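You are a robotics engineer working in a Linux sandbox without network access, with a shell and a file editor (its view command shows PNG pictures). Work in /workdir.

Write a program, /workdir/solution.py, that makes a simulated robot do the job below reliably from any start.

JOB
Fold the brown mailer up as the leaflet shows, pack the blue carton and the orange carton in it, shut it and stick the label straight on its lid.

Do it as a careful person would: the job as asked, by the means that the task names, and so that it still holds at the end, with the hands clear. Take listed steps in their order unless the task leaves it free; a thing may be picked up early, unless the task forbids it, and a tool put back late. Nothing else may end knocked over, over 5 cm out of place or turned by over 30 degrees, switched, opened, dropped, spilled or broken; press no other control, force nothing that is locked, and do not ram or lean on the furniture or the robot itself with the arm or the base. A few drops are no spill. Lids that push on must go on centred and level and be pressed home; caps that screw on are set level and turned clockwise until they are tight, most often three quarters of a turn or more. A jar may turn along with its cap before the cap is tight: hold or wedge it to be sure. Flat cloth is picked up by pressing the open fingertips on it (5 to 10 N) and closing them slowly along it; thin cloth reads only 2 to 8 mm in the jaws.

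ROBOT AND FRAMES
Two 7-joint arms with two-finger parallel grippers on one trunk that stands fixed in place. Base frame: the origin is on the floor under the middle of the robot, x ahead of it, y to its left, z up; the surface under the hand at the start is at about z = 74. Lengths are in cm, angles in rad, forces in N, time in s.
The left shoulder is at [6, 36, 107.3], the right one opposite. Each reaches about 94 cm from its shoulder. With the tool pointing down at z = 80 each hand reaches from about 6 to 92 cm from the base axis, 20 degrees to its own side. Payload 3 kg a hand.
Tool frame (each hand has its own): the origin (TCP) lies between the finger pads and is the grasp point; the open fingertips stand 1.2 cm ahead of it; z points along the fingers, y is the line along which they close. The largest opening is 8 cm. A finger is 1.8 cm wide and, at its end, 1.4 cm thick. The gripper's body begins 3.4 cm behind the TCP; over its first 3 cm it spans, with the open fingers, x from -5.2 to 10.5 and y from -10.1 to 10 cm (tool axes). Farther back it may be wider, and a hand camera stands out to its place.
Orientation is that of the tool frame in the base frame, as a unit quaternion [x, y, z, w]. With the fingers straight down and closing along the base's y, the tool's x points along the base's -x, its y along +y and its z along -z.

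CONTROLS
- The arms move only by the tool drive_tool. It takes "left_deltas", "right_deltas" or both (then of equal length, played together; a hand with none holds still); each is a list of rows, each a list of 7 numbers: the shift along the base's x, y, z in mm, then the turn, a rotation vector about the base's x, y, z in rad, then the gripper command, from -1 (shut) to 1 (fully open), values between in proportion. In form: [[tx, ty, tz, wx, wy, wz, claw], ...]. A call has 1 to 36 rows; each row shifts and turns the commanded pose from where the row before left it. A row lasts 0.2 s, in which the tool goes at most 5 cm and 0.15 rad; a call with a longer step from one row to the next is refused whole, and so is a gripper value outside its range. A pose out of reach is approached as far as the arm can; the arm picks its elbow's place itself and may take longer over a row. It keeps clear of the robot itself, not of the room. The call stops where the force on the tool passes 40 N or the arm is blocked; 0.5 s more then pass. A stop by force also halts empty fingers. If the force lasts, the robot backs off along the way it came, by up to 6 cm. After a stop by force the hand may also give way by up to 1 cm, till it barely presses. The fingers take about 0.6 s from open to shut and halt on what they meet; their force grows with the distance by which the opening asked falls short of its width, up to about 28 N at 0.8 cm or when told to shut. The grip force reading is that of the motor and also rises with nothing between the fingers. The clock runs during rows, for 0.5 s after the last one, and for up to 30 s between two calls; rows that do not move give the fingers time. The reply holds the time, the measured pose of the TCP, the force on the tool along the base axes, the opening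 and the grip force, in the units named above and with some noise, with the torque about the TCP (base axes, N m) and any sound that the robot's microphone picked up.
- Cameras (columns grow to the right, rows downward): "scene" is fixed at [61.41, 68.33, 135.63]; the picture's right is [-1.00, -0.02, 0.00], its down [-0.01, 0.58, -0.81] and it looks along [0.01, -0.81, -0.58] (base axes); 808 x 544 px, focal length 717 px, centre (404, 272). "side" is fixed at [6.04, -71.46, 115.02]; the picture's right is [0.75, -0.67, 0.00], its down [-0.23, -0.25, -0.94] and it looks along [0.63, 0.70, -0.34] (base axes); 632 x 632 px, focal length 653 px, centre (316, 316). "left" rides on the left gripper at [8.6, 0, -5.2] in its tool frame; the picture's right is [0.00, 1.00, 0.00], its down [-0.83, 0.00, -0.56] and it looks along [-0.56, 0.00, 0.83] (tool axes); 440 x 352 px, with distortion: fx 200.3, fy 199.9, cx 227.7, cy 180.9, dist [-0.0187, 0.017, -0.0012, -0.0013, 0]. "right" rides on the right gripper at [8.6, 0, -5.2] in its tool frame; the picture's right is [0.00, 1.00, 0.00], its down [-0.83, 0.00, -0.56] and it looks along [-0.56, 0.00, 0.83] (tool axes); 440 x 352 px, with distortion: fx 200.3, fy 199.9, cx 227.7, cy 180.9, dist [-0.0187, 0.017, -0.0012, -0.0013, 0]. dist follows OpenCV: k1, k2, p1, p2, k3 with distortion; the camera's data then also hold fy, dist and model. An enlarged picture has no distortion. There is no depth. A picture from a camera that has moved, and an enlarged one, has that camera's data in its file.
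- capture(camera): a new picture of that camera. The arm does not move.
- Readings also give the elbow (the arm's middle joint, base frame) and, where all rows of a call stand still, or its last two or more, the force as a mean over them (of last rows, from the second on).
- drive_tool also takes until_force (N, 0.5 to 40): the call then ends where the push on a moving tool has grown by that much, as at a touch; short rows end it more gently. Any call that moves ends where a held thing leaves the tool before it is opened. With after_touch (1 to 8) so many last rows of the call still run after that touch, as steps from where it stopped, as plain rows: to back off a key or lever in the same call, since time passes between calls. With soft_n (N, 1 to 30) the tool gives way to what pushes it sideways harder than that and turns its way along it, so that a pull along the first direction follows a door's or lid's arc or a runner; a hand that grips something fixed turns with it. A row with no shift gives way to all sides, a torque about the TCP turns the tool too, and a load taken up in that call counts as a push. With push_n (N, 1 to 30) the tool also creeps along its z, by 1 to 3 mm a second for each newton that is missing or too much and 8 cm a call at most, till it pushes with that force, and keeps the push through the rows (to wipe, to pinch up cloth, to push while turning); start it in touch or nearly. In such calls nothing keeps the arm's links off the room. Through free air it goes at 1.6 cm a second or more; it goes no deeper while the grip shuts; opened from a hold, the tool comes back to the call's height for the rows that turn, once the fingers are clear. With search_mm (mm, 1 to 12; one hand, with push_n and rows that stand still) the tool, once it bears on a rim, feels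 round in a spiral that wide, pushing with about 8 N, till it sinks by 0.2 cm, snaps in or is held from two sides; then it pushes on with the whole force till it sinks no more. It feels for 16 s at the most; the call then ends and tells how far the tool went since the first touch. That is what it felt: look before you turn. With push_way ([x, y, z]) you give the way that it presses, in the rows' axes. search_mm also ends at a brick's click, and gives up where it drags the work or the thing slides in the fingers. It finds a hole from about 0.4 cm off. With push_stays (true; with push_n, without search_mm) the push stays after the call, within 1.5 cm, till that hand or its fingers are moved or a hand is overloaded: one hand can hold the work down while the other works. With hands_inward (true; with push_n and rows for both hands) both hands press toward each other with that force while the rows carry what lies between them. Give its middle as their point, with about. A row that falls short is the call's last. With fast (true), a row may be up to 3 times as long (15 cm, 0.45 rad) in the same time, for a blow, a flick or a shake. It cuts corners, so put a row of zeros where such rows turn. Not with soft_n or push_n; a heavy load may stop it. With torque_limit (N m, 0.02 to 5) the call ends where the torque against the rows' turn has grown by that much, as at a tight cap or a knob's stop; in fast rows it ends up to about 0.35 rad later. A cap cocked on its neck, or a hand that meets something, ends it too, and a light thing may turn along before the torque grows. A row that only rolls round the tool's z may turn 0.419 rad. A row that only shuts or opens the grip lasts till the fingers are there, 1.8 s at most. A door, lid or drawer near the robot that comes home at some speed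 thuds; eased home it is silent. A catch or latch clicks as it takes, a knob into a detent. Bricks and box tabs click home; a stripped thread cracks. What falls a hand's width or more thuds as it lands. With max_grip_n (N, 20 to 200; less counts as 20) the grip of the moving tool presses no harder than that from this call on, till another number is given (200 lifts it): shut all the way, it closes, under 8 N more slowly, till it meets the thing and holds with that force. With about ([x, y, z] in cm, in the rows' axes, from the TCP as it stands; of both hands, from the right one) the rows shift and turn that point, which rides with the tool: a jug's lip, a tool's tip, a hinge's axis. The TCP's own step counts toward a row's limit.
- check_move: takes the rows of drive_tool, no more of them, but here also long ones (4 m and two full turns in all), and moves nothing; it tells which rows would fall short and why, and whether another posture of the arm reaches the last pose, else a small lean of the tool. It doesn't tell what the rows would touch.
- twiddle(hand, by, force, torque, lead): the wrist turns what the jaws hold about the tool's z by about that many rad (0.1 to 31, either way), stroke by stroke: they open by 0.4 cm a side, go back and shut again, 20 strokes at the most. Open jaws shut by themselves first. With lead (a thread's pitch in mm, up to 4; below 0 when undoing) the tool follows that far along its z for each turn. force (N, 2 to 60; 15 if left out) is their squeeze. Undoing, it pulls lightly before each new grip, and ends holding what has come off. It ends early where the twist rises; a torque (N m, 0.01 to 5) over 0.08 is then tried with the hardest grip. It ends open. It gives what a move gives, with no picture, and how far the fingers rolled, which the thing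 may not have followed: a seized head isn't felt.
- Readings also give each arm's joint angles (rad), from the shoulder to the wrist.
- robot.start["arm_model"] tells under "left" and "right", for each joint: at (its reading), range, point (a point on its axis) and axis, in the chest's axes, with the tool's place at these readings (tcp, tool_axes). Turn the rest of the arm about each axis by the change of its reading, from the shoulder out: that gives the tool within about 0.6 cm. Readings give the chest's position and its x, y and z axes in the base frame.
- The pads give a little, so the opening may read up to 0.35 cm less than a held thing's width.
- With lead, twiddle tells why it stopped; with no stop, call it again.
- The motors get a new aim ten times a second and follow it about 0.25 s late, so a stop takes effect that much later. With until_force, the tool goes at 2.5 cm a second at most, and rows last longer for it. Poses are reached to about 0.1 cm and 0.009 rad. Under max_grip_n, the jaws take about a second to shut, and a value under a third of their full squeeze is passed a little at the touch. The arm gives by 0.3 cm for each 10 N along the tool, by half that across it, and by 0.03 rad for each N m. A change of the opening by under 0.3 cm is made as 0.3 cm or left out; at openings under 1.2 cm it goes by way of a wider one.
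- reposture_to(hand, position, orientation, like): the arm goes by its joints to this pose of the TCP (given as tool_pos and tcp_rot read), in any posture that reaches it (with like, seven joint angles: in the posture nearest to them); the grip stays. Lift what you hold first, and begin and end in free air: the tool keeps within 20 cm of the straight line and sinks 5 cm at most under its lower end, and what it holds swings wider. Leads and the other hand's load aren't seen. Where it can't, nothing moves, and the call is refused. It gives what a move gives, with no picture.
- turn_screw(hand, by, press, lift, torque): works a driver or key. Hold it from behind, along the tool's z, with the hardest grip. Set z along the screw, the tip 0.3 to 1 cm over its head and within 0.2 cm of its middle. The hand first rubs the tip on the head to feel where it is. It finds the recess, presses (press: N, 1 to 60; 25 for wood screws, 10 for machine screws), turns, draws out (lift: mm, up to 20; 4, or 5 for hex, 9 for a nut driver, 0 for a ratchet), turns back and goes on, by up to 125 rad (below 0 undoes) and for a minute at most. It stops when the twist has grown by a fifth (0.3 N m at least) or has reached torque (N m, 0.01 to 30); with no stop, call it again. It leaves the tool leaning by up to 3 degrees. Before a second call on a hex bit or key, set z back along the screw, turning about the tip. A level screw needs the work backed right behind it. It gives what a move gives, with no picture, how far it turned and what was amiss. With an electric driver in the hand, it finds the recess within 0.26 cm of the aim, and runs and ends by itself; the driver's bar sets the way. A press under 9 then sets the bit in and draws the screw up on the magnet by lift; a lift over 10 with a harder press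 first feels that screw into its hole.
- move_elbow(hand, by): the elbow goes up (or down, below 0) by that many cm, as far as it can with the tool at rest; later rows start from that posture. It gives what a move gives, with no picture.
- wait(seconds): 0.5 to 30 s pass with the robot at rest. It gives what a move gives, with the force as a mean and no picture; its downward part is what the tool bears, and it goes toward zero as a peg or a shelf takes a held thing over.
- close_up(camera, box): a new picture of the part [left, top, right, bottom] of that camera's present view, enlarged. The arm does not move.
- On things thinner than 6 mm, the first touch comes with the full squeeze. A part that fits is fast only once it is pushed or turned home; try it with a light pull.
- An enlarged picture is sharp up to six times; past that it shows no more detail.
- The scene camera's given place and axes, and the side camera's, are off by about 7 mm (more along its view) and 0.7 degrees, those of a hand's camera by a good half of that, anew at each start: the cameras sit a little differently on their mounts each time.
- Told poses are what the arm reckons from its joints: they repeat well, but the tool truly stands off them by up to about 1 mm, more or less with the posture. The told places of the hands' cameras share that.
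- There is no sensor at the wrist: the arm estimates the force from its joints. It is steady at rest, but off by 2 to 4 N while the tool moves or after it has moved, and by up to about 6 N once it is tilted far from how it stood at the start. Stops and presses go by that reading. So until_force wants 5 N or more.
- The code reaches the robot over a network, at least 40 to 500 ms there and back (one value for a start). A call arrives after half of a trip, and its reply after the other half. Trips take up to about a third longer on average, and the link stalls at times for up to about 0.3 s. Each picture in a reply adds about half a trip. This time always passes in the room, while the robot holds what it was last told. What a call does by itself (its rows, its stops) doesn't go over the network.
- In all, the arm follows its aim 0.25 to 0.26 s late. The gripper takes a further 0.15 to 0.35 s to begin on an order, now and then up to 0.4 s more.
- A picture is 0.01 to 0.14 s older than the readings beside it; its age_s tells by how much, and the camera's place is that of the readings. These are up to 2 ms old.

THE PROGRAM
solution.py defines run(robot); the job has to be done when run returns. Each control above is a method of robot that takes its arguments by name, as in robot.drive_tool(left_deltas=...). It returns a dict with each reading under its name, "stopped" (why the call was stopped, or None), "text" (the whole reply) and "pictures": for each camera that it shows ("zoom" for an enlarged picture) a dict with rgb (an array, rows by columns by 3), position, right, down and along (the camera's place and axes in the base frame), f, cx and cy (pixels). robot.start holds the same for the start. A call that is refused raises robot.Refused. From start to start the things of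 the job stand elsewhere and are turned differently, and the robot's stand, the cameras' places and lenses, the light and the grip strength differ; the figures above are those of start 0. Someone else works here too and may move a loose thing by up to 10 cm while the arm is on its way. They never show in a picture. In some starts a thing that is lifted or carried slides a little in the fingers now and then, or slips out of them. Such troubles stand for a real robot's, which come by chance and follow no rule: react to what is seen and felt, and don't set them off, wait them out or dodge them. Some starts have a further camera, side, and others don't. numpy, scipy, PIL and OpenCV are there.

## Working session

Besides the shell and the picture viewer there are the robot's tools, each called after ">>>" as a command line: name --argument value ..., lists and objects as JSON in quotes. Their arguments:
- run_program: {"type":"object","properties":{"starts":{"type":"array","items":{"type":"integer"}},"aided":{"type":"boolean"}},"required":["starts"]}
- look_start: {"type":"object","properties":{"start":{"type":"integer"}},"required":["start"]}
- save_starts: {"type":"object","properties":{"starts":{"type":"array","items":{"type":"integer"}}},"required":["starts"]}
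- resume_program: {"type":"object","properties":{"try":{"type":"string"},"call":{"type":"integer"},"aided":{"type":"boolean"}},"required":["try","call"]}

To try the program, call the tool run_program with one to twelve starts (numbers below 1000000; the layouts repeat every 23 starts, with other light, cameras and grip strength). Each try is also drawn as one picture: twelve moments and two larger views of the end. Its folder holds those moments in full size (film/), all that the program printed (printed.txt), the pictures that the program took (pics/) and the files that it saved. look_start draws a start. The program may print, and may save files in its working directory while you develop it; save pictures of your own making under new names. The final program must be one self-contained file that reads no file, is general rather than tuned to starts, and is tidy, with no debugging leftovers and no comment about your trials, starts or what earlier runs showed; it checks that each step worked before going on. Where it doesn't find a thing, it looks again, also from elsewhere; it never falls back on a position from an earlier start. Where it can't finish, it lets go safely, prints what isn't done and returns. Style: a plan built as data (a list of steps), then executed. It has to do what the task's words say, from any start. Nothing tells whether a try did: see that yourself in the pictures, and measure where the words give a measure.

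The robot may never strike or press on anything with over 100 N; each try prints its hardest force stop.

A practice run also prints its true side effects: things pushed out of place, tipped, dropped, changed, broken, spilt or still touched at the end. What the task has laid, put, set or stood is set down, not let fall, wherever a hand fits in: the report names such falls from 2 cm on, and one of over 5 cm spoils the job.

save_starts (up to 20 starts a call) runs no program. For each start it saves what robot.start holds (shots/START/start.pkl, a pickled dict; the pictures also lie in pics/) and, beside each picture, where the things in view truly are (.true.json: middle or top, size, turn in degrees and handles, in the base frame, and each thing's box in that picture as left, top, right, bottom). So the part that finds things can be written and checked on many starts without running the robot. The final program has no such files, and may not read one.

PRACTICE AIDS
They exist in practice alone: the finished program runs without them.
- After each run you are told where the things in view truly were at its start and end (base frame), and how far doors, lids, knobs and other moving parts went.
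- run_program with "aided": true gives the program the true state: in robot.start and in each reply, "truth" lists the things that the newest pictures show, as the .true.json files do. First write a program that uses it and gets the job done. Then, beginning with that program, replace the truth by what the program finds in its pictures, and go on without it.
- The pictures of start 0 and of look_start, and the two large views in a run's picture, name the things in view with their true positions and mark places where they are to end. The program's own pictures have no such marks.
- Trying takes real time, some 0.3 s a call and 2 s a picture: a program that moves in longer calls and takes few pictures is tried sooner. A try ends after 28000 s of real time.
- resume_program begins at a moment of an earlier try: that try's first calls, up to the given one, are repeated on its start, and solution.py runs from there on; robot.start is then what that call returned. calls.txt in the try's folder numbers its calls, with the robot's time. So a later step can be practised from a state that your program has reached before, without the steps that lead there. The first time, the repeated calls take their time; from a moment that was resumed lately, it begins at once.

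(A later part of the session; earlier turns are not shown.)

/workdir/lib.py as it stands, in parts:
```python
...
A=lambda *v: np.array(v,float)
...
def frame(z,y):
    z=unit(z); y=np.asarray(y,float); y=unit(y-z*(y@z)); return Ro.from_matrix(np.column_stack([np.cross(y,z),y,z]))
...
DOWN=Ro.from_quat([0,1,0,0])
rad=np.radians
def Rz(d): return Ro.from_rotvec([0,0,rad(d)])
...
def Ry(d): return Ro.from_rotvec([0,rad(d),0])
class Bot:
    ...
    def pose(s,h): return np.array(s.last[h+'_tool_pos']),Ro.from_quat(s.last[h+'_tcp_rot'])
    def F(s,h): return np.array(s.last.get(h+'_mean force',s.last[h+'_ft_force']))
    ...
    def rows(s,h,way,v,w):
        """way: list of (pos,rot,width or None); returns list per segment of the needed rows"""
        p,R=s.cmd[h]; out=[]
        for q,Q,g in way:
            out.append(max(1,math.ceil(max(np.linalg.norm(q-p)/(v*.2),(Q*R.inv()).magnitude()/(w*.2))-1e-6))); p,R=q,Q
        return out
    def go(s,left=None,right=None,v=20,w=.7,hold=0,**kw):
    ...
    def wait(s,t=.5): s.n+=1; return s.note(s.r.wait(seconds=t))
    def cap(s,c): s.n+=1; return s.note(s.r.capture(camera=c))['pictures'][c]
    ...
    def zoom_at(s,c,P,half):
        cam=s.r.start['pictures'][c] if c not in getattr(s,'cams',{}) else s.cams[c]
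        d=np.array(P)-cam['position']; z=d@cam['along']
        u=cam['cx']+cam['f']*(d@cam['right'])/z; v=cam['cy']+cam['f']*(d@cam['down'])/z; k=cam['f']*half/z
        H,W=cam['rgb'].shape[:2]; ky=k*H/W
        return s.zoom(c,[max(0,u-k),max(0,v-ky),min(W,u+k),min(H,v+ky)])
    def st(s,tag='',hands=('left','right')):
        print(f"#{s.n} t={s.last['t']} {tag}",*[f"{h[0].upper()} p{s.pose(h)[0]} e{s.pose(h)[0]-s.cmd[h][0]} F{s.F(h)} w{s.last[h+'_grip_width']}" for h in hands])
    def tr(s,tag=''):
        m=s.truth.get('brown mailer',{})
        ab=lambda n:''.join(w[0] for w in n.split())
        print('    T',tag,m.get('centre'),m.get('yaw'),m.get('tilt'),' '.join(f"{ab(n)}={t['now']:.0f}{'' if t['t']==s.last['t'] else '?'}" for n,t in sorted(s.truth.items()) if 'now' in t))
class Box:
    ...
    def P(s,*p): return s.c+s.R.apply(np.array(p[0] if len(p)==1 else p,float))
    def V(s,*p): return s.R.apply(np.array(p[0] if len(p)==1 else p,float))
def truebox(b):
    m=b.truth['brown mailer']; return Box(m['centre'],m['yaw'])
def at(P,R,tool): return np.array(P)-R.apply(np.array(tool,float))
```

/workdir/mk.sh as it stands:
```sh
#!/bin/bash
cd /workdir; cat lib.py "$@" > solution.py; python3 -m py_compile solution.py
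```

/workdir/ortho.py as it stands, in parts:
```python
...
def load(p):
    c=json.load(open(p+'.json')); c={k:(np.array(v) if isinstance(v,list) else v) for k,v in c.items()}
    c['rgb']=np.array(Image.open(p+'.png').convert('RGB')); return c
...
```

>>> run_program --starts '[2]' --aided true

```text
start 2: the program ran to its end; ended at 36 s after 24 calls; force stops 2, the hardest at 40 N; side effects: none; picture: runs/011_start2/film.png
truly, at the start (base frame, cm): brown mailer middle [58.9, -1.4, 74.1], turned -84.0 degrees; blue carton middle [77.7, -18.1, 75.1], turned 65.0 degrees; brown mailer inside top [59.3, -1.3, 74.3], turned -84.0 degrees; orange carton middle [58.6, -36.2, 75.1], turned 85.0 degrees; label middle [63.8, 31.1, 81.5], turned -115.0 degrees; brown mailer right front ear middle [52.2, -13.0, 74.1], turned to -0.0 degrees (shut 90.0, open 0.0); brown mailer right inner wall middle [60.7, -18.7, 74.1], turned to 0.0 degrees (shut 90.0, open 0.0); brown mailer right wall top middle [60.4, -15.8, 74.1], turned to 0.0 degrees (shut 90.0, open 0.0); brown mailer right outer wall middle [60.1, -12.8, 74.1], turned to -0.0 degrees (shut 90.0, open 0.0); label feeder middle [67.9, 29.1, 77.7], turned -115.0 degrees; brown mailer front wall middle [50.9, -2.2, 74.1], turned to 0.0 degrees (shut 90.0, open 0.0); brown mailer right back ear middle [67.9, -11.3, 74.1], turned to 0.0 degrees (shut 90.0, open 0.0); brown mailer left inner wall middle [57.0, 15.9, 74.1], turned to 0.0 degrees (shut 90.0, open 0.0); brown mailer back wall middle [66.9, -0.5, 74.1], turned to -0.0 degrees (shut 90.0, open 0.0); brown mailer left wall top middle [57.3, 13.0, 74.1], turned to 0.0 degrees (shut 90.0, open 0.0); brown mailer left back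 ear middle [65.6, 10.3, 74.1], turned to 0.0 degrees (shut 90.0, open 0.0)
truly, at the end (base frame, cm): brown mailer middle [60.8, -1.0, 74.1], turned -83.0 degrees; blue carton middle [77.7, -18.1, 75.1], turned 65.0 degrees; brown mailer inside top [61.2, -1.0, 74.3], turned -83.0 degrees; orange carton middle [58.6, -36.2, 75.1], turned 85.0 degrees; label middle [63.8, 31.1, 81.5], turned -115.0 degrees; brown mailer front wall middle [52.8, -2.0, 74.2], turned to 0.3 degrees (shut 90.0, open 0.0); brown mailer right front ear middle [54.2, -12.8, 74.2], turned to 0.2 degrees (shut 90.0, open 0.0); brown mailer right outer wall middle [62.2, -12.5, 74.2], turned to 0.2 degrees (shut 90.0, open 0.0); brown mailer left front ear middle [51.6, 8.8, 74.2], turned to 0.4 degrees (shut 90.0, open 0.0); brown mailer right wall top middle [62.5, -15.4, 74.2], turned to -0.0 degrees (shut 90.0, open 0.0); brown mailer back wall middle [68.8, -0.1, 74.1], turned to -0.0 degrees (shut 90.0, open 0.0); brown mailer left outer wall middle [59.4, 10.4, 74.2], turned to 0.2 degrees (shut 90.0, open 0.0); brown mailer right inner wall middle [62.9, -18.3, 74.2], turned to -0.0 degrees (shut 90.0, open 0.0); brown mailer right back ear middle [69.9, -10.9, 74.2], turned to 0.1 degrees (shut 90.0, open 0.0); brown mailer left wall top middle [59.0, 13.3, 74.2], turned to -0.0 degrees (shut 90.0, open 0.0); brown mailer left back ear middle [67.3, 10.7, 74.2], turned to 0.1 degrees (shut 90.0, open 0.0)
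truly, parts that move: brown mailer right front ear turns from 90 (shut) to 0 (open) degrees: -0 at the start, -0 to 0.2 on the way, 0.2 at the end; brown mailer right inner wall turns from 90 (shut) to 0 (open) degrees: 0 at the start, 0 to 0 on the way, -0 at the end; brown mailer right wall top turns from 90 (shut) to 0 (open) degrees: 0 at the start, 0 to 0 on the way, -0 at the end; brown mailer right outer wall turns from 90 (shut) to 0 (open) degrees: -0 at the start, -0 to 0.4 on the way, 0.2 at the end; brown mailer front wall turns from 90 (shut) to 0 (open) degrees: 0 at the start, 0 to 8.3 on the way, 0.3 at the end; brown mailer right back ear turns from 90 (shut) to 0 (open) degrees: 0 at the start, 0 to 0.1 on the way, 0.1 at the end; brown mailer left inner wall turns from 90 (shut) to 0 (open) degrees: 0 at the start, 0 to 0 on the way, 0 at the end; brown mailer back wall turns from 90 (shut) to 0 (open) degrees: -0 at the start, -0 to -0 on the way, -0 at the end
#4 t=7.8 down R p[52.1  -5.14 75.44] e[ 0.05 -0.    0.69] F[-4.12 -5.93 18.34] w7.51
  STOP 9.2 stopped in row 1 (right hand): the force on the tool passed its limit at 40 N (the readings are from after the stop); the commanded pose is now the measured one
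#5 t=9.2 sq R p[52.11 -5.13 75.49] e[0. 0. 0.] F[-2.58 -4.47 18.16] w6.49
1.1 [0.04, 0.0, 0.0] [59.4, -1.3, 74.2]
    0 0.5 [-3. -4. 13.] 6.07 1.1 [59.4, -1.3, 74.1]
    2 1.6 [-4. -4. 14.] 6.07 1.9 [59.4, -1.3, 74.1]
    4 1.4 [-1. -1. 12.] 5.98 0.0 [59.4, -1.3, 74.1]
    7 1.4 [-0. -1. 10.] 5.97 0.0 [59.4, -1.3, 74.1]
    10 1.4 [ 0. -2. 10.] 5.97 0.2 [59.4, -1.3, 74.1]
    T  [59.6, -1.2, 74.1] -84.0 0 bw=0 fw=1 lbe=0 lfe=0 liw=0? low=0 lwt=-0 rbe=0 rfe=0 riw=-0 rlw=0? row=0 rwt=-0
#15 t=23.8 down R p[52.79 -4.89 75.43] e[0.04 0.05 0.93] F[-5.47 -5.33 22.85] w7.57
  STOP 25.2 stopped in row 1 (right hand): the force on the tool passed its limit at 40 N (the readings are from after the stop); the commanded pose is now the measured one
#16 t=25.2 sq R p[52.76 -4.84 75.47] e[0. 0. 0.] F[-5.99 -5.46 23.66] w6.6
1.2 [0.05, -0.24, 0.03] [60.5, -1.1, 74.2]
    0 0.7 [-2. -1. 15.] 5.64 6.3 [60.5, -1.1, 74.1]
    2 2.8 [-1. -2. 16.] 5.63 6.0 [60.5, -1.1, 74.1]
    4 5.1 [-2.  0. 16.] 5.63 5.3 [60.5, -1.1, 74.1]
    7 8.3 [-1.  0. 13.] 5.61 4.7 [60.5, -1.1, 74.1]
    10 0.7 [ 2.  1. 11.] 5.46 0.1 [60.5, -1.1, 74.1]
    T  [60.8, -1.0, 74.1] -83.0 0 bw=-0 fw=0 lbe=0 lfe=0 liw=0? low=0 lwt=-0 rbe=0 rfe=0 riw=-0 rlw=0? row=0 rwt=-0
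```

```bash
cd /workdir; cat > e5.py <<'EOF'
def run(robot):
    b=Bot(robot); B=truebox(b)
    b.go(left=([45,35,105],DOWN)); b.cap('side')
    def fw(): return b.truth['front wall']['now']
    def tips():
        p,R=b.pose('right'); w=b.last['right_grip_width']/2
        return 'tips z out %.2f in %.2f'%tuple((p+R.apply([0,s*(w+.6),1.2]))[2]-74 for s in(1,-1)),b.last['right_moment'],b.last['right_grasp_force'],b.last['right_grip_width'],b.truth['brown mailer']['centre']
    def trial(press,w1,a0,amax):
        B=truebox(b)
        u=B.V(0,-1,0); ax=np.cross(u,[0,0,1]); R0=frame([0,0,-1],u)
        w0=7.0
        R=Ro.from_rotvec(ax*rad(a0))*R0
        T=at(B.P(3,-10.8,0.3),R,[0,w0/2,1.2])
        b.go(right=(T+[0,0,3],R,w0)); b.go(right=(T-[0,0,press],R,w0),v=4,hold=2); b.st('down',['right']); print(tips())
        T=T-[0,0,press]
        b.go(right=(T,R,w1),hold=3); b.st('sq',['right']); print(tips())
        piv=np.array([0,-(b.last['right_grip_width']/2+1.2),1.2]); Pv=T+R.apply(piv)
        way=[]
        for a in np.linspace(a0,amax,7)[1:]:
            Q=Ro.from_rotvec(ax*rad(a))*R0; way.append((at(Pv,Q,piv),Q,w1))
        b.go(right=way,w=.6); print('   ',a,fw(),b.F('right').round(0),tips())
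        hi=fw()
        b.zoom_at('side',B.P(3,-7,2),8); print(fw())
        b.go(right=(None,None,8),hold=3); b.go(right=(b.cmd['right'][0]+[0,0,4],None,8)); b.tr()
        b.wait(3); b.tr()
        return hi>15
    if trial(.75,5.5,-0.5,25): trial(.75,5.5,-0.5,32)
    else: trial(.85,5.0,0,25)
EOF
./mk.sh e5.py
```

```text
(no output)
```

>>> run_program --starts '[2]' --aided true

```text
start 2: the program ran to its end; ended at 44 s after 18 calls; force stops 1, the hardest at 40 N; side effects: none; picture: runs/012_start2/film.png
truly, at the start (base frame, cm): brown mailer middle [58.9, -1.4, 74.1], turned -84.0 degrees; blue carton middle [77.7, -18.1, 75.1], turned 65.0 degrees; brown mailer inside top [59.3, -1.3, 74.3], turned -84.0 degrees; orange carton middle [58.6, -36.2, 75.1], turned 85.0 degrees; label middle [63.8, 31.1, 81.5], turned -115.0 degrees; brown mailer right front ear middle [52.2, -13.0, 74.1], turned to -0.0 degrees (shut 90.0, open 0.0); brown mailer right inner wall middle [60.7, -18.7, 74.1], turned to 0.0 degrees (shut 90.0, open 0.0); brown mailer right wall top middle [60.4, -15.8, 74.1], turned to 0.0 degrees (shut 90.0, open 0.0); brown mailer right outer wall middle [60.1, -12.8, 74.1], turned to -0.0 degrees (shut 90.0, open 0.0); label feeder middle [67.9, 29.1, 77.7], turned -115.0 degrees; brown mailer front wall middle [50.9, -2.2, 74.1], turned to 0.0 degrees (shut 90.0, open 0.0); brown mailer right back ear middle [67.9, -11.3, 74.1], turned to 0.0 degrees (shut 90.0, open 0.0); brown mailer left inner wall middle [57.0, 15.9, 74.1], turned to 0.0 degrees (shut 90.0, open 0.0); brown mailer back wall middle [66.9, -0.5, 74.1], turned to -0.0 degrees (shut 90.0, open 0.0); brown mailer left wall top middle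 [57.3, 13.0, 74.1], turned to 0.0 degrees (shut 90.0, open 0.0); brown mailer left back ear middle [65.6, 10.3, 74.1], turned to 0.0 degrees (shut 90.0, open 0.0)
truly, at the end (base frame, cm): brown mailer middle [60.5, -1.0, 74.1], turned -83.0 degrees; blue carton middle [77.7, -18.1, 75.1], turned 65.0 degrees; brown mailer inside top [60.9, -1.0, 74.3], turned -83.0 degrees; orange carton middle [58.6, -36.2, 75.1], turned 85.0 degrees; label middle [63.8, 31.1, 81.5], turned -115.0 degrees; brown mailer front wall middle [52.6, -2.0, 74.3], turned to 3.5 degrees (shut 90.0, open 0.0); brown mailer right front ear middle [54.0, -12.7, 74.3], turned to 0.0 degrees (shut 90.0, open 0.0); brown mailer right outer wall middle [61.9, -12.4, 74.2], turned to 0.6 degrees (shut 90.0, open 0.0); brown mailer left front ear middle [51.4, 8.8, 74.3], turned to 0.0 degrees (shut 90.0, open 0.0); brown mailer right wall top middle [62.3, -15.4, 74.2], turned to -0.1 degrees (shut 90.0, open 0.0); brown mailer back wall middle [68.6, 0.0, 74.2], turned to 0.0 degrees (shut 90.0, open 0.0); brown mailer left outer wall middle [59.1, 10.4, 74.2], turned to 0.6 degrees (shut 90.0, open 0.0); brown mailer right inner wall middle [62.7, -18.3, 74.2], turned to -0.1 degrees (shut 90.0, open 0.0); brown mailer right back ear middle [69.7, -10.8, 74.2], turned to -0.0 degrees (shut 90.0, open 0.0); brown mailer left wall top middle [58.8, 13.4, 74.2], turned to -0.1 degrees (shut 90.0, open 0.0); brown mailer left back ear middle [67.1, 10.7, 74.2], turned to 0.2 degrees (shut 90.0, open 0.0)
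truly, parts that move: brown mailer right front ear turns from 90 (shut) to 0 (open) degrees: -0 at the start, -0 to -0 on the way, 0 at the end; brown mailer right inner wall turns from 90 (shut) to 0 (open) degrees: 0 at the start, -0.1 to 0 on the way, -0.1 at the end; brown mailer right wall top turns from 90 (shut) to 0 (open) degrees: 0 at the start, -0.1 to 0 on the way, -0.1 at the end; brown mailer right outer wall turns from 90 (shut) to 0 (open) degrees: -0 at the start, -0 to 0.8 on the way, 0.6 at the end; brown mailer front wall turns from 90 (shut) to 0 (open) degrees: 0 at the start, 0 to 3.5 on the way, 3.5 at the end; brown mailer right back ear turns from 90 (shut) to 0 (open) degrees: 0 at the start, 0 to 0 on the way, -0 at the end; brown mailer left inner wall turns from 90 (shut) to 0 (open) degrees: 0 at the start, 0 to 0 on the way, 0 at the end; brown mailer back wall turns from 90 (shut) to 0 (open) degrees: -0 at the start, -0 to 0.1 on the way, 0 at the end
#4 t=7.8 down R p[51.97 -5.08 75.45] e[0.03 0.07 0.67] F[-6.73 -4.26 17.26] w6.87
('tips z out 0.14 in 0.36', [0.04, -0.59, -0.12], 0.1, 6.87, [58.9, -1.4, 74.1])
#5 t=14.2 sq R p[51.92 -5.06 75.45] e[-0.02  0.09  0.67] F[-5.72 -4.18 15.55] w6.05
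('tips z out 0.13 in 0.37', [0.06, -0.4, -0.03], 11.6, 6.05, [59.1, -1.3, 74.1])
    25.0 1.8 [-1. -0. 12.] ('tips z out 3.21 in 0.57', [0.12, -0.36, -0.13], 0.0, 5.34, [59.1, -1.3, 74.1])
1.8
    T  [59.7, -1.2, 74.1] -83.0 0 bw=0 fw=3 lbe=0 lfe=0 liw=0? low=0 lwt=-0 rbe=0 rfe=0 riw=-0 rlw=0? row=1 rwt=0
    T  [59.7, -1.2, 74.1] -83.0 0 bw=0 fw=3 lbe=0 lfe=0 liw=0? low=0 lwt=-0 rbe=0 rfe=0 riw=-0 rlw=0? row=1 rwt=0
#12 t=28.3 down R p[52.8  -5.05 75.44] e[-0.02  0.02  0.79] F[-7.15 -5.85 22.08] w6.83
('tips z out 0.13 in 0.35', [0.07, -0.87, 0.01], 0.0, 6.83, [59.7, -1.2, 74.1])
#13 t=34.8 sq R p[52.67 -5.01 75.47] e[-0.15  0.06  0.82] F[-10.45  -6.69  23.41] w6.21
('tips z out 0.20 in 0.34', [0.17, -0.75, 0.15], 20.3, 6.21, [59.7, -1.2, 74.1])
  STOP 36.3 stopped in row 4 (right hand): the force on the tool passed its limit at 40 N (the readings are from after the stop); the commanded pose is now the measured one
    25.0 3.5 [-2.  0.  2.] ('tips z out 1.24 in 0.44', [0.1, -0.15, 0.05], 0.0, 5.0, [60.3, -1.1, 74.1])
3.5
    T  [60.5, -1.0, 74.1] -83.0 0 bw=0 fw=4 lbe=0 lfe=0 liw=0? low=1 lwt=-0 rbe=-0 rfe=0 riw=-0 rlw=0? row=1 rwt=-0
    T  [60.5, -1.0, 74.1] -83.0 0 bw=0 fw=4 lbe=0 lfe=0 liw=0? low=1 lwt=-0 rbe=-0 rfe=0 riw=-0 rlw=0? row=1 rwt=-0
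```

```bash
cd /workdir; tail -2 runs/012_start2/calls.txt
cat > e4.py <<'EOF'
def run(robot):
    b=Bot(robot); b.cap('side'); B=truebox(b)
    RL=frame(B.V(.35,0,-.866),B.V(0,-1,0))
    def lp(z,y,x=-7): return at(B.P(x,y,z),RL,[-.6,0,1.2]),RL,8
    b.go(left=lp(3,1,-7.5),right=(b.cmd['right'][0]+[0,-4,2],)); b.go(left=lp(-.05,1,-7.5),v=4,hold=2); b.st()
    u=B.V(0,-1,0); ax=np.cross(u,[0,0,1]); R0=frame([0,0,-1],u)
    def fw(): return b.truth['front wall']['now']
    def p(a,back=0):
        R=Ro.from_rotvec(ax*rad(np.interp(a,[3,15,30,50,90,140],[-15,-35,-45,-40,-10,0])))*R0
        r=np.interp(a,[3,15,30,60],[5.0,4.8,4.7,4.3])+back; h=np.interp(a,[3,15,60],[1.2,1.0,1.0])
        z=np.interp(a,[3,15],[.36,.15+r*math.sin(rad(15))-.15]) if a<15 else .15+r*math.sin(rad(a))-.15*math.cos(rad(a))
        C=B.P(6,-5.42-r*math.cos(rad(a))-.15*math.sin(rad(a)),z)
        return at(C,R,[0,4,h]),R,8
    q=p(3,1.2); b.go(right=(q[0]+A(0,0,3),q[1],8)); b.go(right=q,v=4,hold=2); b.st('',['right']); b.go(right=p(3),v=3,hold=2); b.st('',['right']); b.tr()
    a0=3
    for a in (15,30,45,60,75,90,105,120,135):
        b.go(right=[p(x) for x in np.linspace(a0,a,5)[1:]],v=5,hold=2); hi=fw(); F=b.F('right')
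        if a in(15,45,105): b.zoom_at('scene',B.P(3,-6,2),14)
        if hi<6: print(a,hi); return
        if a==15: a0=15; print(a,hi); continue
        a0=max(3,a-65); b.go(right=[p(x) for x in np.linspace(a,a0,6)[1:]],v=8); lo=fw(); b.wait(2); 
        print(a,hi,lo,fw(),F,b.F('right'))
    for t in (5,10,20): b.wait(t); print(t,fw())
    b.cap('side'); b.tr()
EOF
./mk.sh e4.py
```

```text
17 39.8 s drive_tool
18 43.7 s wait
```

>>> resume_program --try "012_start2" --call 21 --aided true

```text
refused: call: 1 to 18 in that try
```

>>> resume_program --try "012_start2" --call 18 --aided true

```text
start 2: the program crashed; ended at 57 s after 7 calls; force stops 1, the hardest at 40 N; side effects: pk mailer is still touched; pk mailer back is still touched; picture: runs/013_start2/film.png
truly, at the start (base frame, cm): brown mailer middle [58.9, -1.4, 74.1], turned -84.0 degrees; blue carton middle [77.7, -18.1, 75.1], turned 65.0 degrees; brown mailer inside top [59.3, -1.3, 74.3], turned -84.0 degrees; orange carton middle [58.6, -36.2, 75.1], turned 85.0 degrees; label middle [63.8, 31.1, 81.5], turned -115.0 degrees; brown mailer right front ear middle [52.2, -13.0, 74.1], turned to -0.0 degrees (shut 90.0, open 0.0); brown mailer right inner wall middle [60.7, -18.7, 74.1], turned to 0.0 degrees (shut 90.0, open 0.0); brown mailer right wall top middle [60.4, -15.8, 74.1], turned to 0.0 degrees (shut 90.0, open 0.0); brown mailer right outer wall middle [60.1, -12.8, 74.1], turned to -0.0 degrees (shut 90.0, open 0.0); label feeder middle [67.9, 29.1, 77.7], turned -115.0 degrees; brown mailer front wall middle [50.9, -2.2, 74.1], turned to 0.0 degrees (shut 90.0, open 0.0); brown mailer right back ear middle [67.9, -11.3, 74.1], turned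 to 0.0 degrees (shut 90.0, open 0.0); brown mailer left inner wall middle [57.0, 15.9, 74.1], turned to 0.0 degrees (shut 90.0, open 0.0); brown mailer back wall middle [66.9, -0.5, 74.1], turned to -0.0 degrees (shut 90.0, open 0.0); brown mailer left wall top middle [57.3, 13.0, 74.1], turned to 0.0 degrees (shut 90.0, open 0.0); brown mailer left back ear middle [65.6, 10.3, 74.1], turned to 0.0 degrees (shut 90.0, open 0.0)
truly, at the end (base frame, cm): brown mailer middle [60.6, -1.0, 74.1], turned -83.0 degrees; blue carton middle [77.7, -18.1, 75.1], turned 65.0 degrees; brown mailer inside top [61.0, -1.0, 74.3], turned -83.0 degrees; orange carton middle [58.6, -36.2, 75.1], turned 85.0 degrees; label middle [63.8, 31.1, 81.5], turned -115.0 degrees; brown mailer left outer wall middle [59.2, 10.4, 74.2], turned to 0.6 degrees (shut 90.0, open 0.0); brown mailer right front ear middle [54.0, -12.8, 74.3], turned to 0.0 degrees (shut 90.0, open 0.0); brown mailer front wall middle [52.6, -2.0, 74.3], turned to 3.1 degrees (shut 90.0, open 0.0); brown mailer left wall top middle [58.8, 13.4, 74.2], turned to -0.1 degrees (shut 90.0, open 0.0); brown mailer left back ear middle [67.1, 10.7, 74.2], turned to 0.2 degrees (shut 90.0, open 0.0); brown mailer left front ear middle [51.4, 8.8, 74.3], turned to 0.0 degrees (shut 90.0, open 0.0); brown mailer left inner wall middle [58.4, 16.3, 74.2], turned to -0.1 degrees (shut 90.0, open 0.0); brown mailer right outer wall middle [62.0, -12.4, 74.2], turned to 0.6 degrees (shut 90.0, open 0.0); brown mailer back wall middle [68.6, 0.0, 74.1], turned to 0.0 degrees (shut 90.0, open 0.0); brown mailer right wall top middle [62.3, -15.4, 74.2], turned to -0.1 degrees (shut 90.0, open 0.0); brown mailer right inner wall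 middle [62.7, -18.3, 74.2], turned to -0.1 degrees (shut 90.0, open 0.0)
truly, parts that move: brown mailer right front ear turns from 90 (shut) to 0 (open) degrees: -0 at the start, -0 to -0 on the way, 0 at the end; brown mailer right inner wall turns from 90 (shut) to 0 (open) degrees: 0 at the start, -0.1 to 0 on the way, -0.1 at the end; brown mailer right wall top turns from 90 (shut) to 0 (open) degrees: 0 at the start, -0.1 to 0 on the way, -0.1 at the end; brown mailer right outer wall turns from 90 (shut) to 0 (open) degrees: -0 at the start, -0 to 0.8 on the way, 0.6 at the end; brown mailer front wall turns from 90 (shut) to 0 (open) degrees: 0 at the start, 0 to 3.5 on the way, 3.1 at the end; brown mailer right back ear turns from 90 (shut) to 0 (open) degrees: 0 at the start, 0 to 0 on the way, -0 at the end; brown mailer left inner wall turns from 90 (shut) to 0 (open) degrees: 0 at the start, -0.1 to 0 on the way, -0.1 at the end; brown mailer back wall turns from 90 (shut) to 0 (open) degrees: -0 at the start, -0 to 0.1 on the way, 0 at the end
#3 t=49.9  L p[60.69  6.47 75.77] e[0.1  0.01 0.48] F[-2.56  1.91  9.82] w7.99 R p[52.98 -8.95 82.  ] e[-0.1  -0.06 -0.05] F[-0.95  0.43  0.64] w7.96
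#5 t=53.5  R p[53.11 -7.95 76.58] e[-0.12 -0.01  0.03] F[-0.66 -1.9   4.57] w7.94
#6 t=55.1  R p[54.29 -7.87 76.6 ] e[-0.12 -0.08  0.05] F[-2.7  -1.61  3.79] w7.96
    T  [60.6, -1.0, 74.1] -83.0 0 bw=0 fw=4 lbe=0 lfe=0 liw=-0 llw=0? low=1 lwt=-0 rbe=-0? rfe=0 riw=-0 row=1 rwt=-0
Traceback (most recent call last):
  File "solution.py", line 101, in run
    if a in(15,45,105): b.zoom_at('scene',B.P(3,-6,2),14)
                        ~~~~~~~~~^^^^^^^^^^^^^^^^^^^^^^^^
  File "solution.py", line 66, in zoom_at
    cam=s.r.start['pictures'][c] if c not in getattr(s,'cams',{}) else s.cams[c]
        ~~~~~~~~~~~~~~~~~~~~~^^^
KeyError: 'scene'
```

```bash
cd /workdir; python3 - <<'EOF'
s=open('lib.py').read()
s=s.replace("""        cam=s.r.start['pictures'][c] if c not in getattr(s,'cams',{}) else s.cams[c]
""","""        if c not in s.cams: s.cams[c]=s.cap(c)
        cam=s.cams[c]
""").replace("        s.n=0\n","        s.n=0; s.cams=dict(robot.start['pictures'])\n")
open('lib.py','w').write(s)
EOF
cat > e4.py <<'EOF'
def run(robot):
    b=Bot(robot); B=truebox(b)
    u=B.V(0,-1,0); ax=np.cross(u,[0,0,1]); R0=frame([0,0,-1],u)
    R1=frame([0,0,-1],-u)
    def pp(y,z): return dict(left=(at(B.P(-17.3,y,z),R1,[0,0,1.2]),R1,0),right=(at(B.P(17.3,y,z),R0,[0,0,1.2]),R0,0))
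    b.go(**pp(7.5,5)); b.go(**pp(7.5,.1),v=5,hold=2); b.st(); b.go(**pp(6.35-9.5,.1),v=5); b.st(); b.go(**pp(-2,6)); b.cap('side'); b.tr()
    B=truebox(b)
    if B.c[0]>50.5: return
    RL=frame(B.V(.35,0,-.866),B.V(0,-1,0))
    def lp(z,y,x=-7): return at(B.P(x,y,z),RL,[-.6,0,1.2]),RL,8
    b.go(left=lp(3,1,-7.5),right=(b.cmd['right'][0]+[0,0,4],)); b.go(left=lp(-.15,1,-7.5),v=4,hold=2); b.st()
    u=B.V(0,-1,0); ax=np.cross(u,[0,0,1]); R0=frame([0,0,-1],u)
    def fw(): return b.truth['front wall']['now']
    def p(a):
        R=Ro.from_rotvec(ax*rad(np.interp(a,[0,50,90,140],[-50,-40,-10,0])))*R0
        r=np.interp(a,[20,60],[5.2,4.3]); h=np.interp(a,[20,60],[0.2,1.0])
        C=B.P(6,-5.42-r*math.cos(rad(a))-.15*math.sin(rad(a)),.15+r*math.sin(rad(a))-.15*math.cos(rad(a)))
        return at(C,R,[0,4,h]),R,8
    q=p(-12); b.go(right=(q[0]+u*4+A(0,0,8),q[1],8)); b.go(right=(q[0]+u*4,q[1],8)); b.go(right=q,hold=2); b.st(); b.cap('side')
    if np.linalg.norm(b.pose('right')[0]-q[0])>1: return
    a0=-12
    for a in (8,15,30,45,60,75,90,105,120,135):
        b.go(right=[p(x) for x in np.linspace(a0,a,5)[1:]],v=5,hold=2); hi=fw(); F=b.F('right'); FL=b.F('left')
        if a in(45,105): b.zoom_at('scene',B.P(3,-6,2),16)
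        a0=max(-12,a-65); b.go(right=[p(x) for x in np.linspace(a,a0,6)[1:]],v=8); lo=fw(); b.wait(2); 
        print(a,hi,lo,fw(),(F-b.F('right')).round(1),(FL-b.F('left')).round(1),b.truth['brown mailer']['tilt'])
    for t in (5,10,20): b.wait(t); print(t,fw())
    b.cap('side'); b.tr()
EOF
./mk.sh e4.py
```

```text
(no output)
```

>>> run_program --starts '[2]' --aided true

```text
start 2: the program ran to its end; ended at 10 s after 5 calls; force stops 0; side effects: none; picture: runs/014_start2/film.png
truly, at the start (base frame, cm): brown mailer middle [58.9, -1.4, 74.1], turned -84.0 degrees; blue carton middle [77.7, -18.1, 75.1], turned 65.0 degrees; brown mailer inside top [59.3, -1.3, 74.3], turned -84.0 degrees; orange carton middle [58.6, -36.2, 75.1], turned 85.0 degrees; label middle [63.8, 31.1, 81.5], turned -115.0 degrees; brown mailer right front ear middle [52.2, -13.0, 74.1], turned to -0.0 degrees (shut 90.0, open 0.0); brown mailer right inner wall middle [60.7, -18.7, 74.1], turned to 0.0 degrees (shut 90.0, open 0.0); brown mailer right wall top middle [60.4, -15.8, 74.1], turned to 0.0 degrees (shut 90.0, open 0.0); brown mailer right outer wall middle [60.1, -12.8, 74.1], turned to -0.0 degrees (shut 90.0, open 0.0); label feeder middle [67.9, 29.1, 77.7], turned -115.0 degrees; brown mailer front wall middle [50.9, -2.2, 74.1], turned to 0.0 degrees (shut 90.0, open 0.0); brown mailer right back ear middle [67.9, -11.3, 74.1], turned to 0.0 degrees (shut 90.0, open 0.0); brown mailer left inner wall middle [57.0, 15.9, 74.1], turned to 0.0 degrees (shut 90.0, open 0.0); brown mailer back wall middle [66.9, -0.5, 74.1], turned to -0.0 degrees (shut 90.0, open 0.0); brown mailer left wall top middle [57.3, 13.0, 74.1], turned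 to 0.0 degrees (shut 90.0, open 0.0); brown mailer left back ear middle [65.6, 10.3, 74.1], turned to 0.0 degrees (shut 90.0, open 0.0)
truly, at the end (base frame, cm): brown mailer middle [52.9, -0.9, 74.2], turned -96.0 degrees; blue carton middle [77.7, -18.1, 75.1], turned 65.0 degrees; brown mailer inside top [53.3, -0.9, 74.3], turned -96.0 degrees; orange carton middle [58.6, -36.2, 75.1], turned 85.0 degrees; label middle [63.8, 31.1, 81.5], turned -115.0 degrees; brown mailer left inner wall middle [54.8, 16.4, 74.2], turned to 0.1 degrees (shut 90.0, open 0.0); brown mailer left wall top middle [54.4, 13.5, 74.2], turned to -0.1 degrees (shut 90.0, open 0.0); brown mailer left outer wall middle [54.1, 10.6, 74.2], turned to -0.0 degrees (shut 90.0, open 0.0); brown mailer right back ear middle [59.6, -12.5, 74.2], turned to 0.1 degrees (shut 90.0, open 0.0); brown mailer right inner wall middle [51.0, -18.2, 74.2], turned to 0.1 degrees (shut 90.0, open 0.0); brown mailer right wall top middle [51.4, -15.3, 74.2], turned to -0.1 degrees (shut 90.0, open 0.0); brown mailer left back ear middle [61.9, 9.1, 74.2], turned to 0.1 degrees (shut 90.0, open 0.0); brown mailer right outer wall middle [51.7, -12.3, 74.2], turned to 0.0 degrees (shut 90.0, open 0.0); brown mailer left front ear middle [46.2, 10.8, 74.2], turned to 0.1 degrees (shut 90.0, open 0.0); brown mailer right lid wing middle [67.8, -12.2, 74.2], turned to 0.1 degrees (shut 90.0, open 0.0); brown mailer right front ear middle [43.9, -10.8, 74.2], turned to 0.1 degrees (shut 90.0, open 0.0)
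truly, parts that move: brown mailer right front ear turns from 90 (shut) to 0 (open) degrees: -0 at the start, -0 to 0.1 on the way, 0.1 at the end; brown mailer right inner wall turns from 90 (shut) to 0 (open) degrees: 0 at the start, 0 to 0.1 on the way, 0.1 at the end; brown mailer right wall top turns from 90 (shut) to 0 (open) degrees: 0 at the start, -0.1 to 0 on the way, -0.1 at the end; brown mailer right outer wall turns from 90 (shut) to 0 (open) degrees: -0 at the start, -0 to -0 on the way, 0 at the end; brown mailer front wall turns from 90 (shut) to 0 (open) degrees: 0 at the start, 0 to 0 on the way, 0 at the end; brown mailer right back ear turns from 90 (shut) to 0 (open) degrees: 0 at the start, 0 to 0.1 on the way, 0.1 at the end; brown mailer left inner wall turns from 90 (shut) to 0 (open) degrees: 0 at the start, 0 to 0.1 on the way, 0.1 at the end; brown mailer back wall turns from 90 (shut) to 0 (open) degrees: -0 at the start, -0 to -0 on the way, -0 at the end
#2 t=5.4  L p[64.71 16.74 76.22] e[0.16 0.15 0.92] F[-4.22  5.54 18.58] w0.0 R p[ 68.17 -17.84  75.32] e[ 0.   -0.02  0.02] F[-0.23 -1.74  1.46] w0.0
#3 t=8.6  L p[54.09 15.46 75.53] e[ 0.13 -0.02  0.23] F[2.  1.8 4.6] w0.0 R p[ 57.64 -18.91  75.28] e[ 0.06  0.02 -0.02] F[0.3 0.7 0.5] w0.0
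    T  [52.9, -0.9, 74.2] -96.0 0 bw=-0? fw=0? lbe=0 lfe=0 liw=0 llw=0? low=-0 lwt=-0 rbe=0 rfe=0 riw=0 rlw=0 row=0 rwt=-0
```

```bash
cd /workdir; sed -i 's/R1=frame(\[0,0,-1\],-u)/R1=R0/' e4.py; ./mk.sh e4.py
```

```text
(no output)
```

>>> run_program --starts '[2]' --aided true

```text
start 2: the program ran to its end; ended at 20 s after 11 calls; force stops 0; side effects: pk mailer is still touched; pk mailer back is still touched; picture: runs/015_start2/film.png
truly, at the start (base frame, cm): brown mailer middle [58.9, -1.4, 74.1], turned -84.0 degrees; blue carton middle [77.7, -18.1, 75.1], turned 65.0 degrees; brown mailer inside top [59.3, -1.3, 74.3], turned -84.0 degrees; orange carton middle [58.6, -36.2, 75.1], turned 85.0 degrees; label middle [63.8, 31.1, 81.5], turned -115.0 degrees; brown mailer right front ear middle [52.2, -13.0, 74.1], turned to -0.0 degrees (shut 90.0, open 0.0); brown mailer right inner wall middle [60.7, -18.7, 74.1], turned to 0.0 degrees (shut 90.0, open 0.0); brown mailer right wall top middle [60.4, -15.8, 74.1], turned to 0.0 degrees (shut 90.0, open 0.0); brown mailer right outer wall middle [60.1, -12.8, 74.1], turned to -0.0 degrees (shut 90.0, open 0.0); label feeder middle [67.9, 29.1, 77.7], turned -115.0 degrees; brown mailer front wall middle [50.9, -2.2, 74.1], turned to 0.0 degrees (shut 90.0, open 0.0); brown mailer right back ear middle [67.9, -11.3, 74.1], turned to 0.0 degrees (shut 90.0, open 0.0); brown mailer left inner wall middle [57.0, 15.9, 74.1], turned to 0.0 degrees (shut 90.0, open 0.0); brown mailer back wall middle [66.9, -0.5, 74.1], turned to -0.0 degrees (shut 90.0, open 0.0); brown mailer left wall top middle [57.3, 13.0, 74.1], turned to 0.0 degrees (shut 90.0, open 0.0); brown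 mailer left back ear middle [65.6, 10.3, 74.1], turned to 0.0 degrees (shut 90.0, open 0.0)
truly, at the end (base frame, cm): brown mailer middle [49.4, -2.3, 74.1], turned -84.0 degrees; blue carton middle [77.7, -18.1, 75.1], turned 65.0 degrees; brown mailer inside top [49.8, -2.2, 74.3], turned -84.0 degrees; orange carton middle [58.6, -36.2, 75.1], turned 85.0 degrees; label middle [63.8, 31.1, 81.5], turned -115.0 degrees; brown mailer left outer wall middle [48.3, 9.2, 74.2], turned to 0.0 degrees (shut 90.0, open 0.0); brown mailer left wall top middle [48.0, 12.1, 74.2], turned to -0.0 degrees (shut 90.0, open 0.0); brown mailer left back ear middle [56.2, 9.3, 74.2], turned to 0.1 degrees (shut 90.0, open 0.0); brown mailer left front ear middle [40.4, 7.7, 74.2], turned to 0.1 degrees (shut 90.0, open 0.0); brown mailer back wall middle [57.5, -1.5, 74.1], turned to 0.0 degrees (shut 90.0, open 0.0); brown mailer left inner wall middle [47.7, 15.0, 74.2], turned to 0.0 degrees (shut 90.0, open 0.0); brown mailer right front ear middle [42.7, -13.9, 74.2], turned to 0.1 degrees (shut 90.0, open 0.0); brown mailer front wall middle [41.5, -3.1, 74.1], turned to 0.0 degrees (shut 90.0, open 0.0); brown mailer left lid wing middle [64.4, 8.9, 74.2], turned to 0.1 degrees (shut 90.0, open 0.0); brown mailer right outer wall middle [50.6, -13.7, 74.2], turned to -0.0 degrees (shut 90.0, open 0.0); brown mailer lid middle [65.3, -0.6, 74.2], turned to 0.0 degrees (shut 90.0, open 0.0)
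truly, parts that move: brown mailer right front ear turns from 90 (shut) to 0 (open) degrees: -0 at the start, -0 to 0.1 on the way, 0.1 at the end; brown mailer right inner wall turns from 90 (shut) to 0 (open) degrees: 0 at the start, 0 to 0 on the way, 0 at the end; brown mailer right wall top turns from 90 (shut) to 0 (open) degrees: 0 at the start, 0 to 0 on the way, -0 at the end; brown mailer right outer wall turns from 90 (shut) to 0 (open) degrees: -0 at the start, -0 to -0 on the way, -0 at the end; brown mailer front wall turns from 90 (shut) to 0 (open) degrees: 0 at the start, 0 to 0 on the way, 0 at the end; brown mailer right back ear turns from 90 (shut) to 0 (open) degrees: 0 at the start, 0 to 0.1 on the way, 0.1 at the end; brown mailer left inner wall turns from 90 (shut) to 0 (open) degrees: 0 at the start, 0 to 0 on the way, 0 at the end; brown mailer back wall turns from 90 (shut) to 0 (open) degrees: -0 at the start, -0 to -0 on the way, 0 at the end
#2 t=5.4  L p[64.58 16.57 75.26] e[ 0.03 -0.02 -0.04] F[ 0.71  0.72 -0.49] w0.0 R p[ 68.25 -17.84  75.29] e[ 0.08 -0.02 -0.01] F[-0.42 -1.96  1.46] w0.0
#3 t=8.4  L p[54.06 15.49 75.3 ] e[0.1  0.01 0.  ] F[ 0.5  0.8 -1.4] w0.0 R p[ 57.65 -18.98  75.28] e[ 0.07 -0.05 -0.02] F[0.9 0.4 0.2] w0.0
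    T  [49.4, -2.3, 74.2] -84.0 0 bw=-0? fw=0? lbe=0 lfe=0 liw=0 llw=0 low=0 lwt=-0 rbe=0 rfe=-0? riw=0 rlw=0 row=-0 rwt=-0
#7 t=13.8  L p[49.75  5.13 75.73] e[ 0.13 -0.03  0.54] F[-1.97  0.36 14.85] w7.96 R p[ 58.8  -18.82  85.21] e[ 0.08 -0.01  0.01] F[-0.97 -0.79  0.39] w0.0
#10 t=19.0  L p[49.75  5.13 75.73] e[ 0.13 -0.03  0.54] F[-1.3  0.2 15. ] w7.97 R p[39.13 -9.44 83.85] e[-2.88 -0.33  7.74] F[-1.7 -2.1  0. ] w7.97
```

```bash
cd /workdir; cat > kin.py <<'EOF'
import numpy as np, pickle
from scipy.spatial.transform import Rotation as Ro
_S=pickle.load(open('/workdir/shots/0/start.pkl','rb'))
MODEL=_S['arm_model']; CH=np.array([0,0.02,107.29])
def rot(a,t):
    K=np.array([[0,-a[2],a[1]],[a[2],0,-a[0]],[-a[1],a[0],0]]); return np.eye(3)+np.sin(t)*K+(1-np.cos(t))*K@K
class Kin:
    def __init__(s,h):
        m=MODEL[h]; s.at=np.array(m['at']); s.rng=np.array(m['range']); s.pt=np.array(m['point'])+CH
        s.ax=np.array(m['axis']); s.ax/=np.linalg.norm(s.ax,axis=1)[:,None]; s.tcp=np.array(m['tcp'])+CH; s.R0=np.array(m['tool_axes']).T
    def fk(s,q):
        R=np.eye(3); t=np.zeros(3); P=[];X=[]
        for i in range(7):
            P.append(R@s.pt[i]+t); X.append(R@s.ax[i]); r=rot(s.ax[i],q[i]-s.at[i])
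            t=t+R@(s.pt[i]-r@s.pt[i]); R=R@r
        return R@s.tcp+t,R@s.R0,np.array(P),np.array(X)
    def ik(s,p,R,q,n=60,center=0.0):
        R=R.as_matrix(); q=np.array(q,float); mid=s.rng.mean(1); half=(s.rng[:,1]-s.rng[:,0])/2
        for i in range(n):
            tp,tR,P,X=s.fk(q); e=np.r_[(p-tp)/30,Ro.from_matrix(R@tR.T).as_rotvec()]
            if np.linalg.norm(e)<1e-4 and center==0: break
            J=np.vstack([np.cross(X,tp-P).T/30,X.T]); Jp=J.T@np.linalg.inv(J@J.T+1e-4*np.eye(6))
            d=Jp@e; g=-((q-mid)/half)**5*center; d=d+g-Jp@(J@g)
            d*=min(1,.4/max(1e-9,np.abs(d).max())); q=np.clip(q+d,s.rng[:,0],s.rng[:,1])
        tp,tR,P,X=s.fk(q)
        return q,np.linalg.norm(p-tp)+30*Ro.from_matrix(R@tR.T).magnitude()
    def margin(s,q): return np.minimum(q-s.rng[:,0],s.rng[:,1]-q)
EOF
cat > e6.py <<'EOF'
def chk(b,h,way,v=15,w=.6):
    p,R=b.cmd[h]; rows=[]
    for q,Q in way:
        rows.append([*map(float,(np.array(q)-p)*10),*map(float,(Q*R.inv()).as_rotvec()),1]); p,R=np.array(q),Q
    return b.r.check_move(**{h+'_deltas':rows})['text']
def run(robot):
    b=Bot(robot)
    b.go(left=([50,40,105],DOWN))
    R0=frame([0,0,-1],[-1,0,0])
    for name,R in(('camR',R0),('camL',Rz(180)*R0)):
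      for x in (42,50):
        for y in (-10,):
          for t in (30,50,70,90):
            Q=Ry(-t)*R
            print(name,x,y,t,chk(b,'right',[([x,y,90],Ro.concatenate([DOWN,R]).mean()),([x,y,90],R),([x,y,76],Q)])[:200])
    for x in (42,50):
      for t in (50,70,90):
        print('camUp',x,t,chk(b,'right',[([x,-10,90],DOWN),([x,-10,76],Ry(-t)*DOWN)])[:200])
    Q=Ry(-50)*R0
    b.go(right=([42,-10,90],R0)); print(b.last['right_joint angles'])
    r=b.go(right=([42,-10,80],Q)); print(r['text'][-700:])
EOF
./mk.sh e6.py
```

```text
(no output)
```

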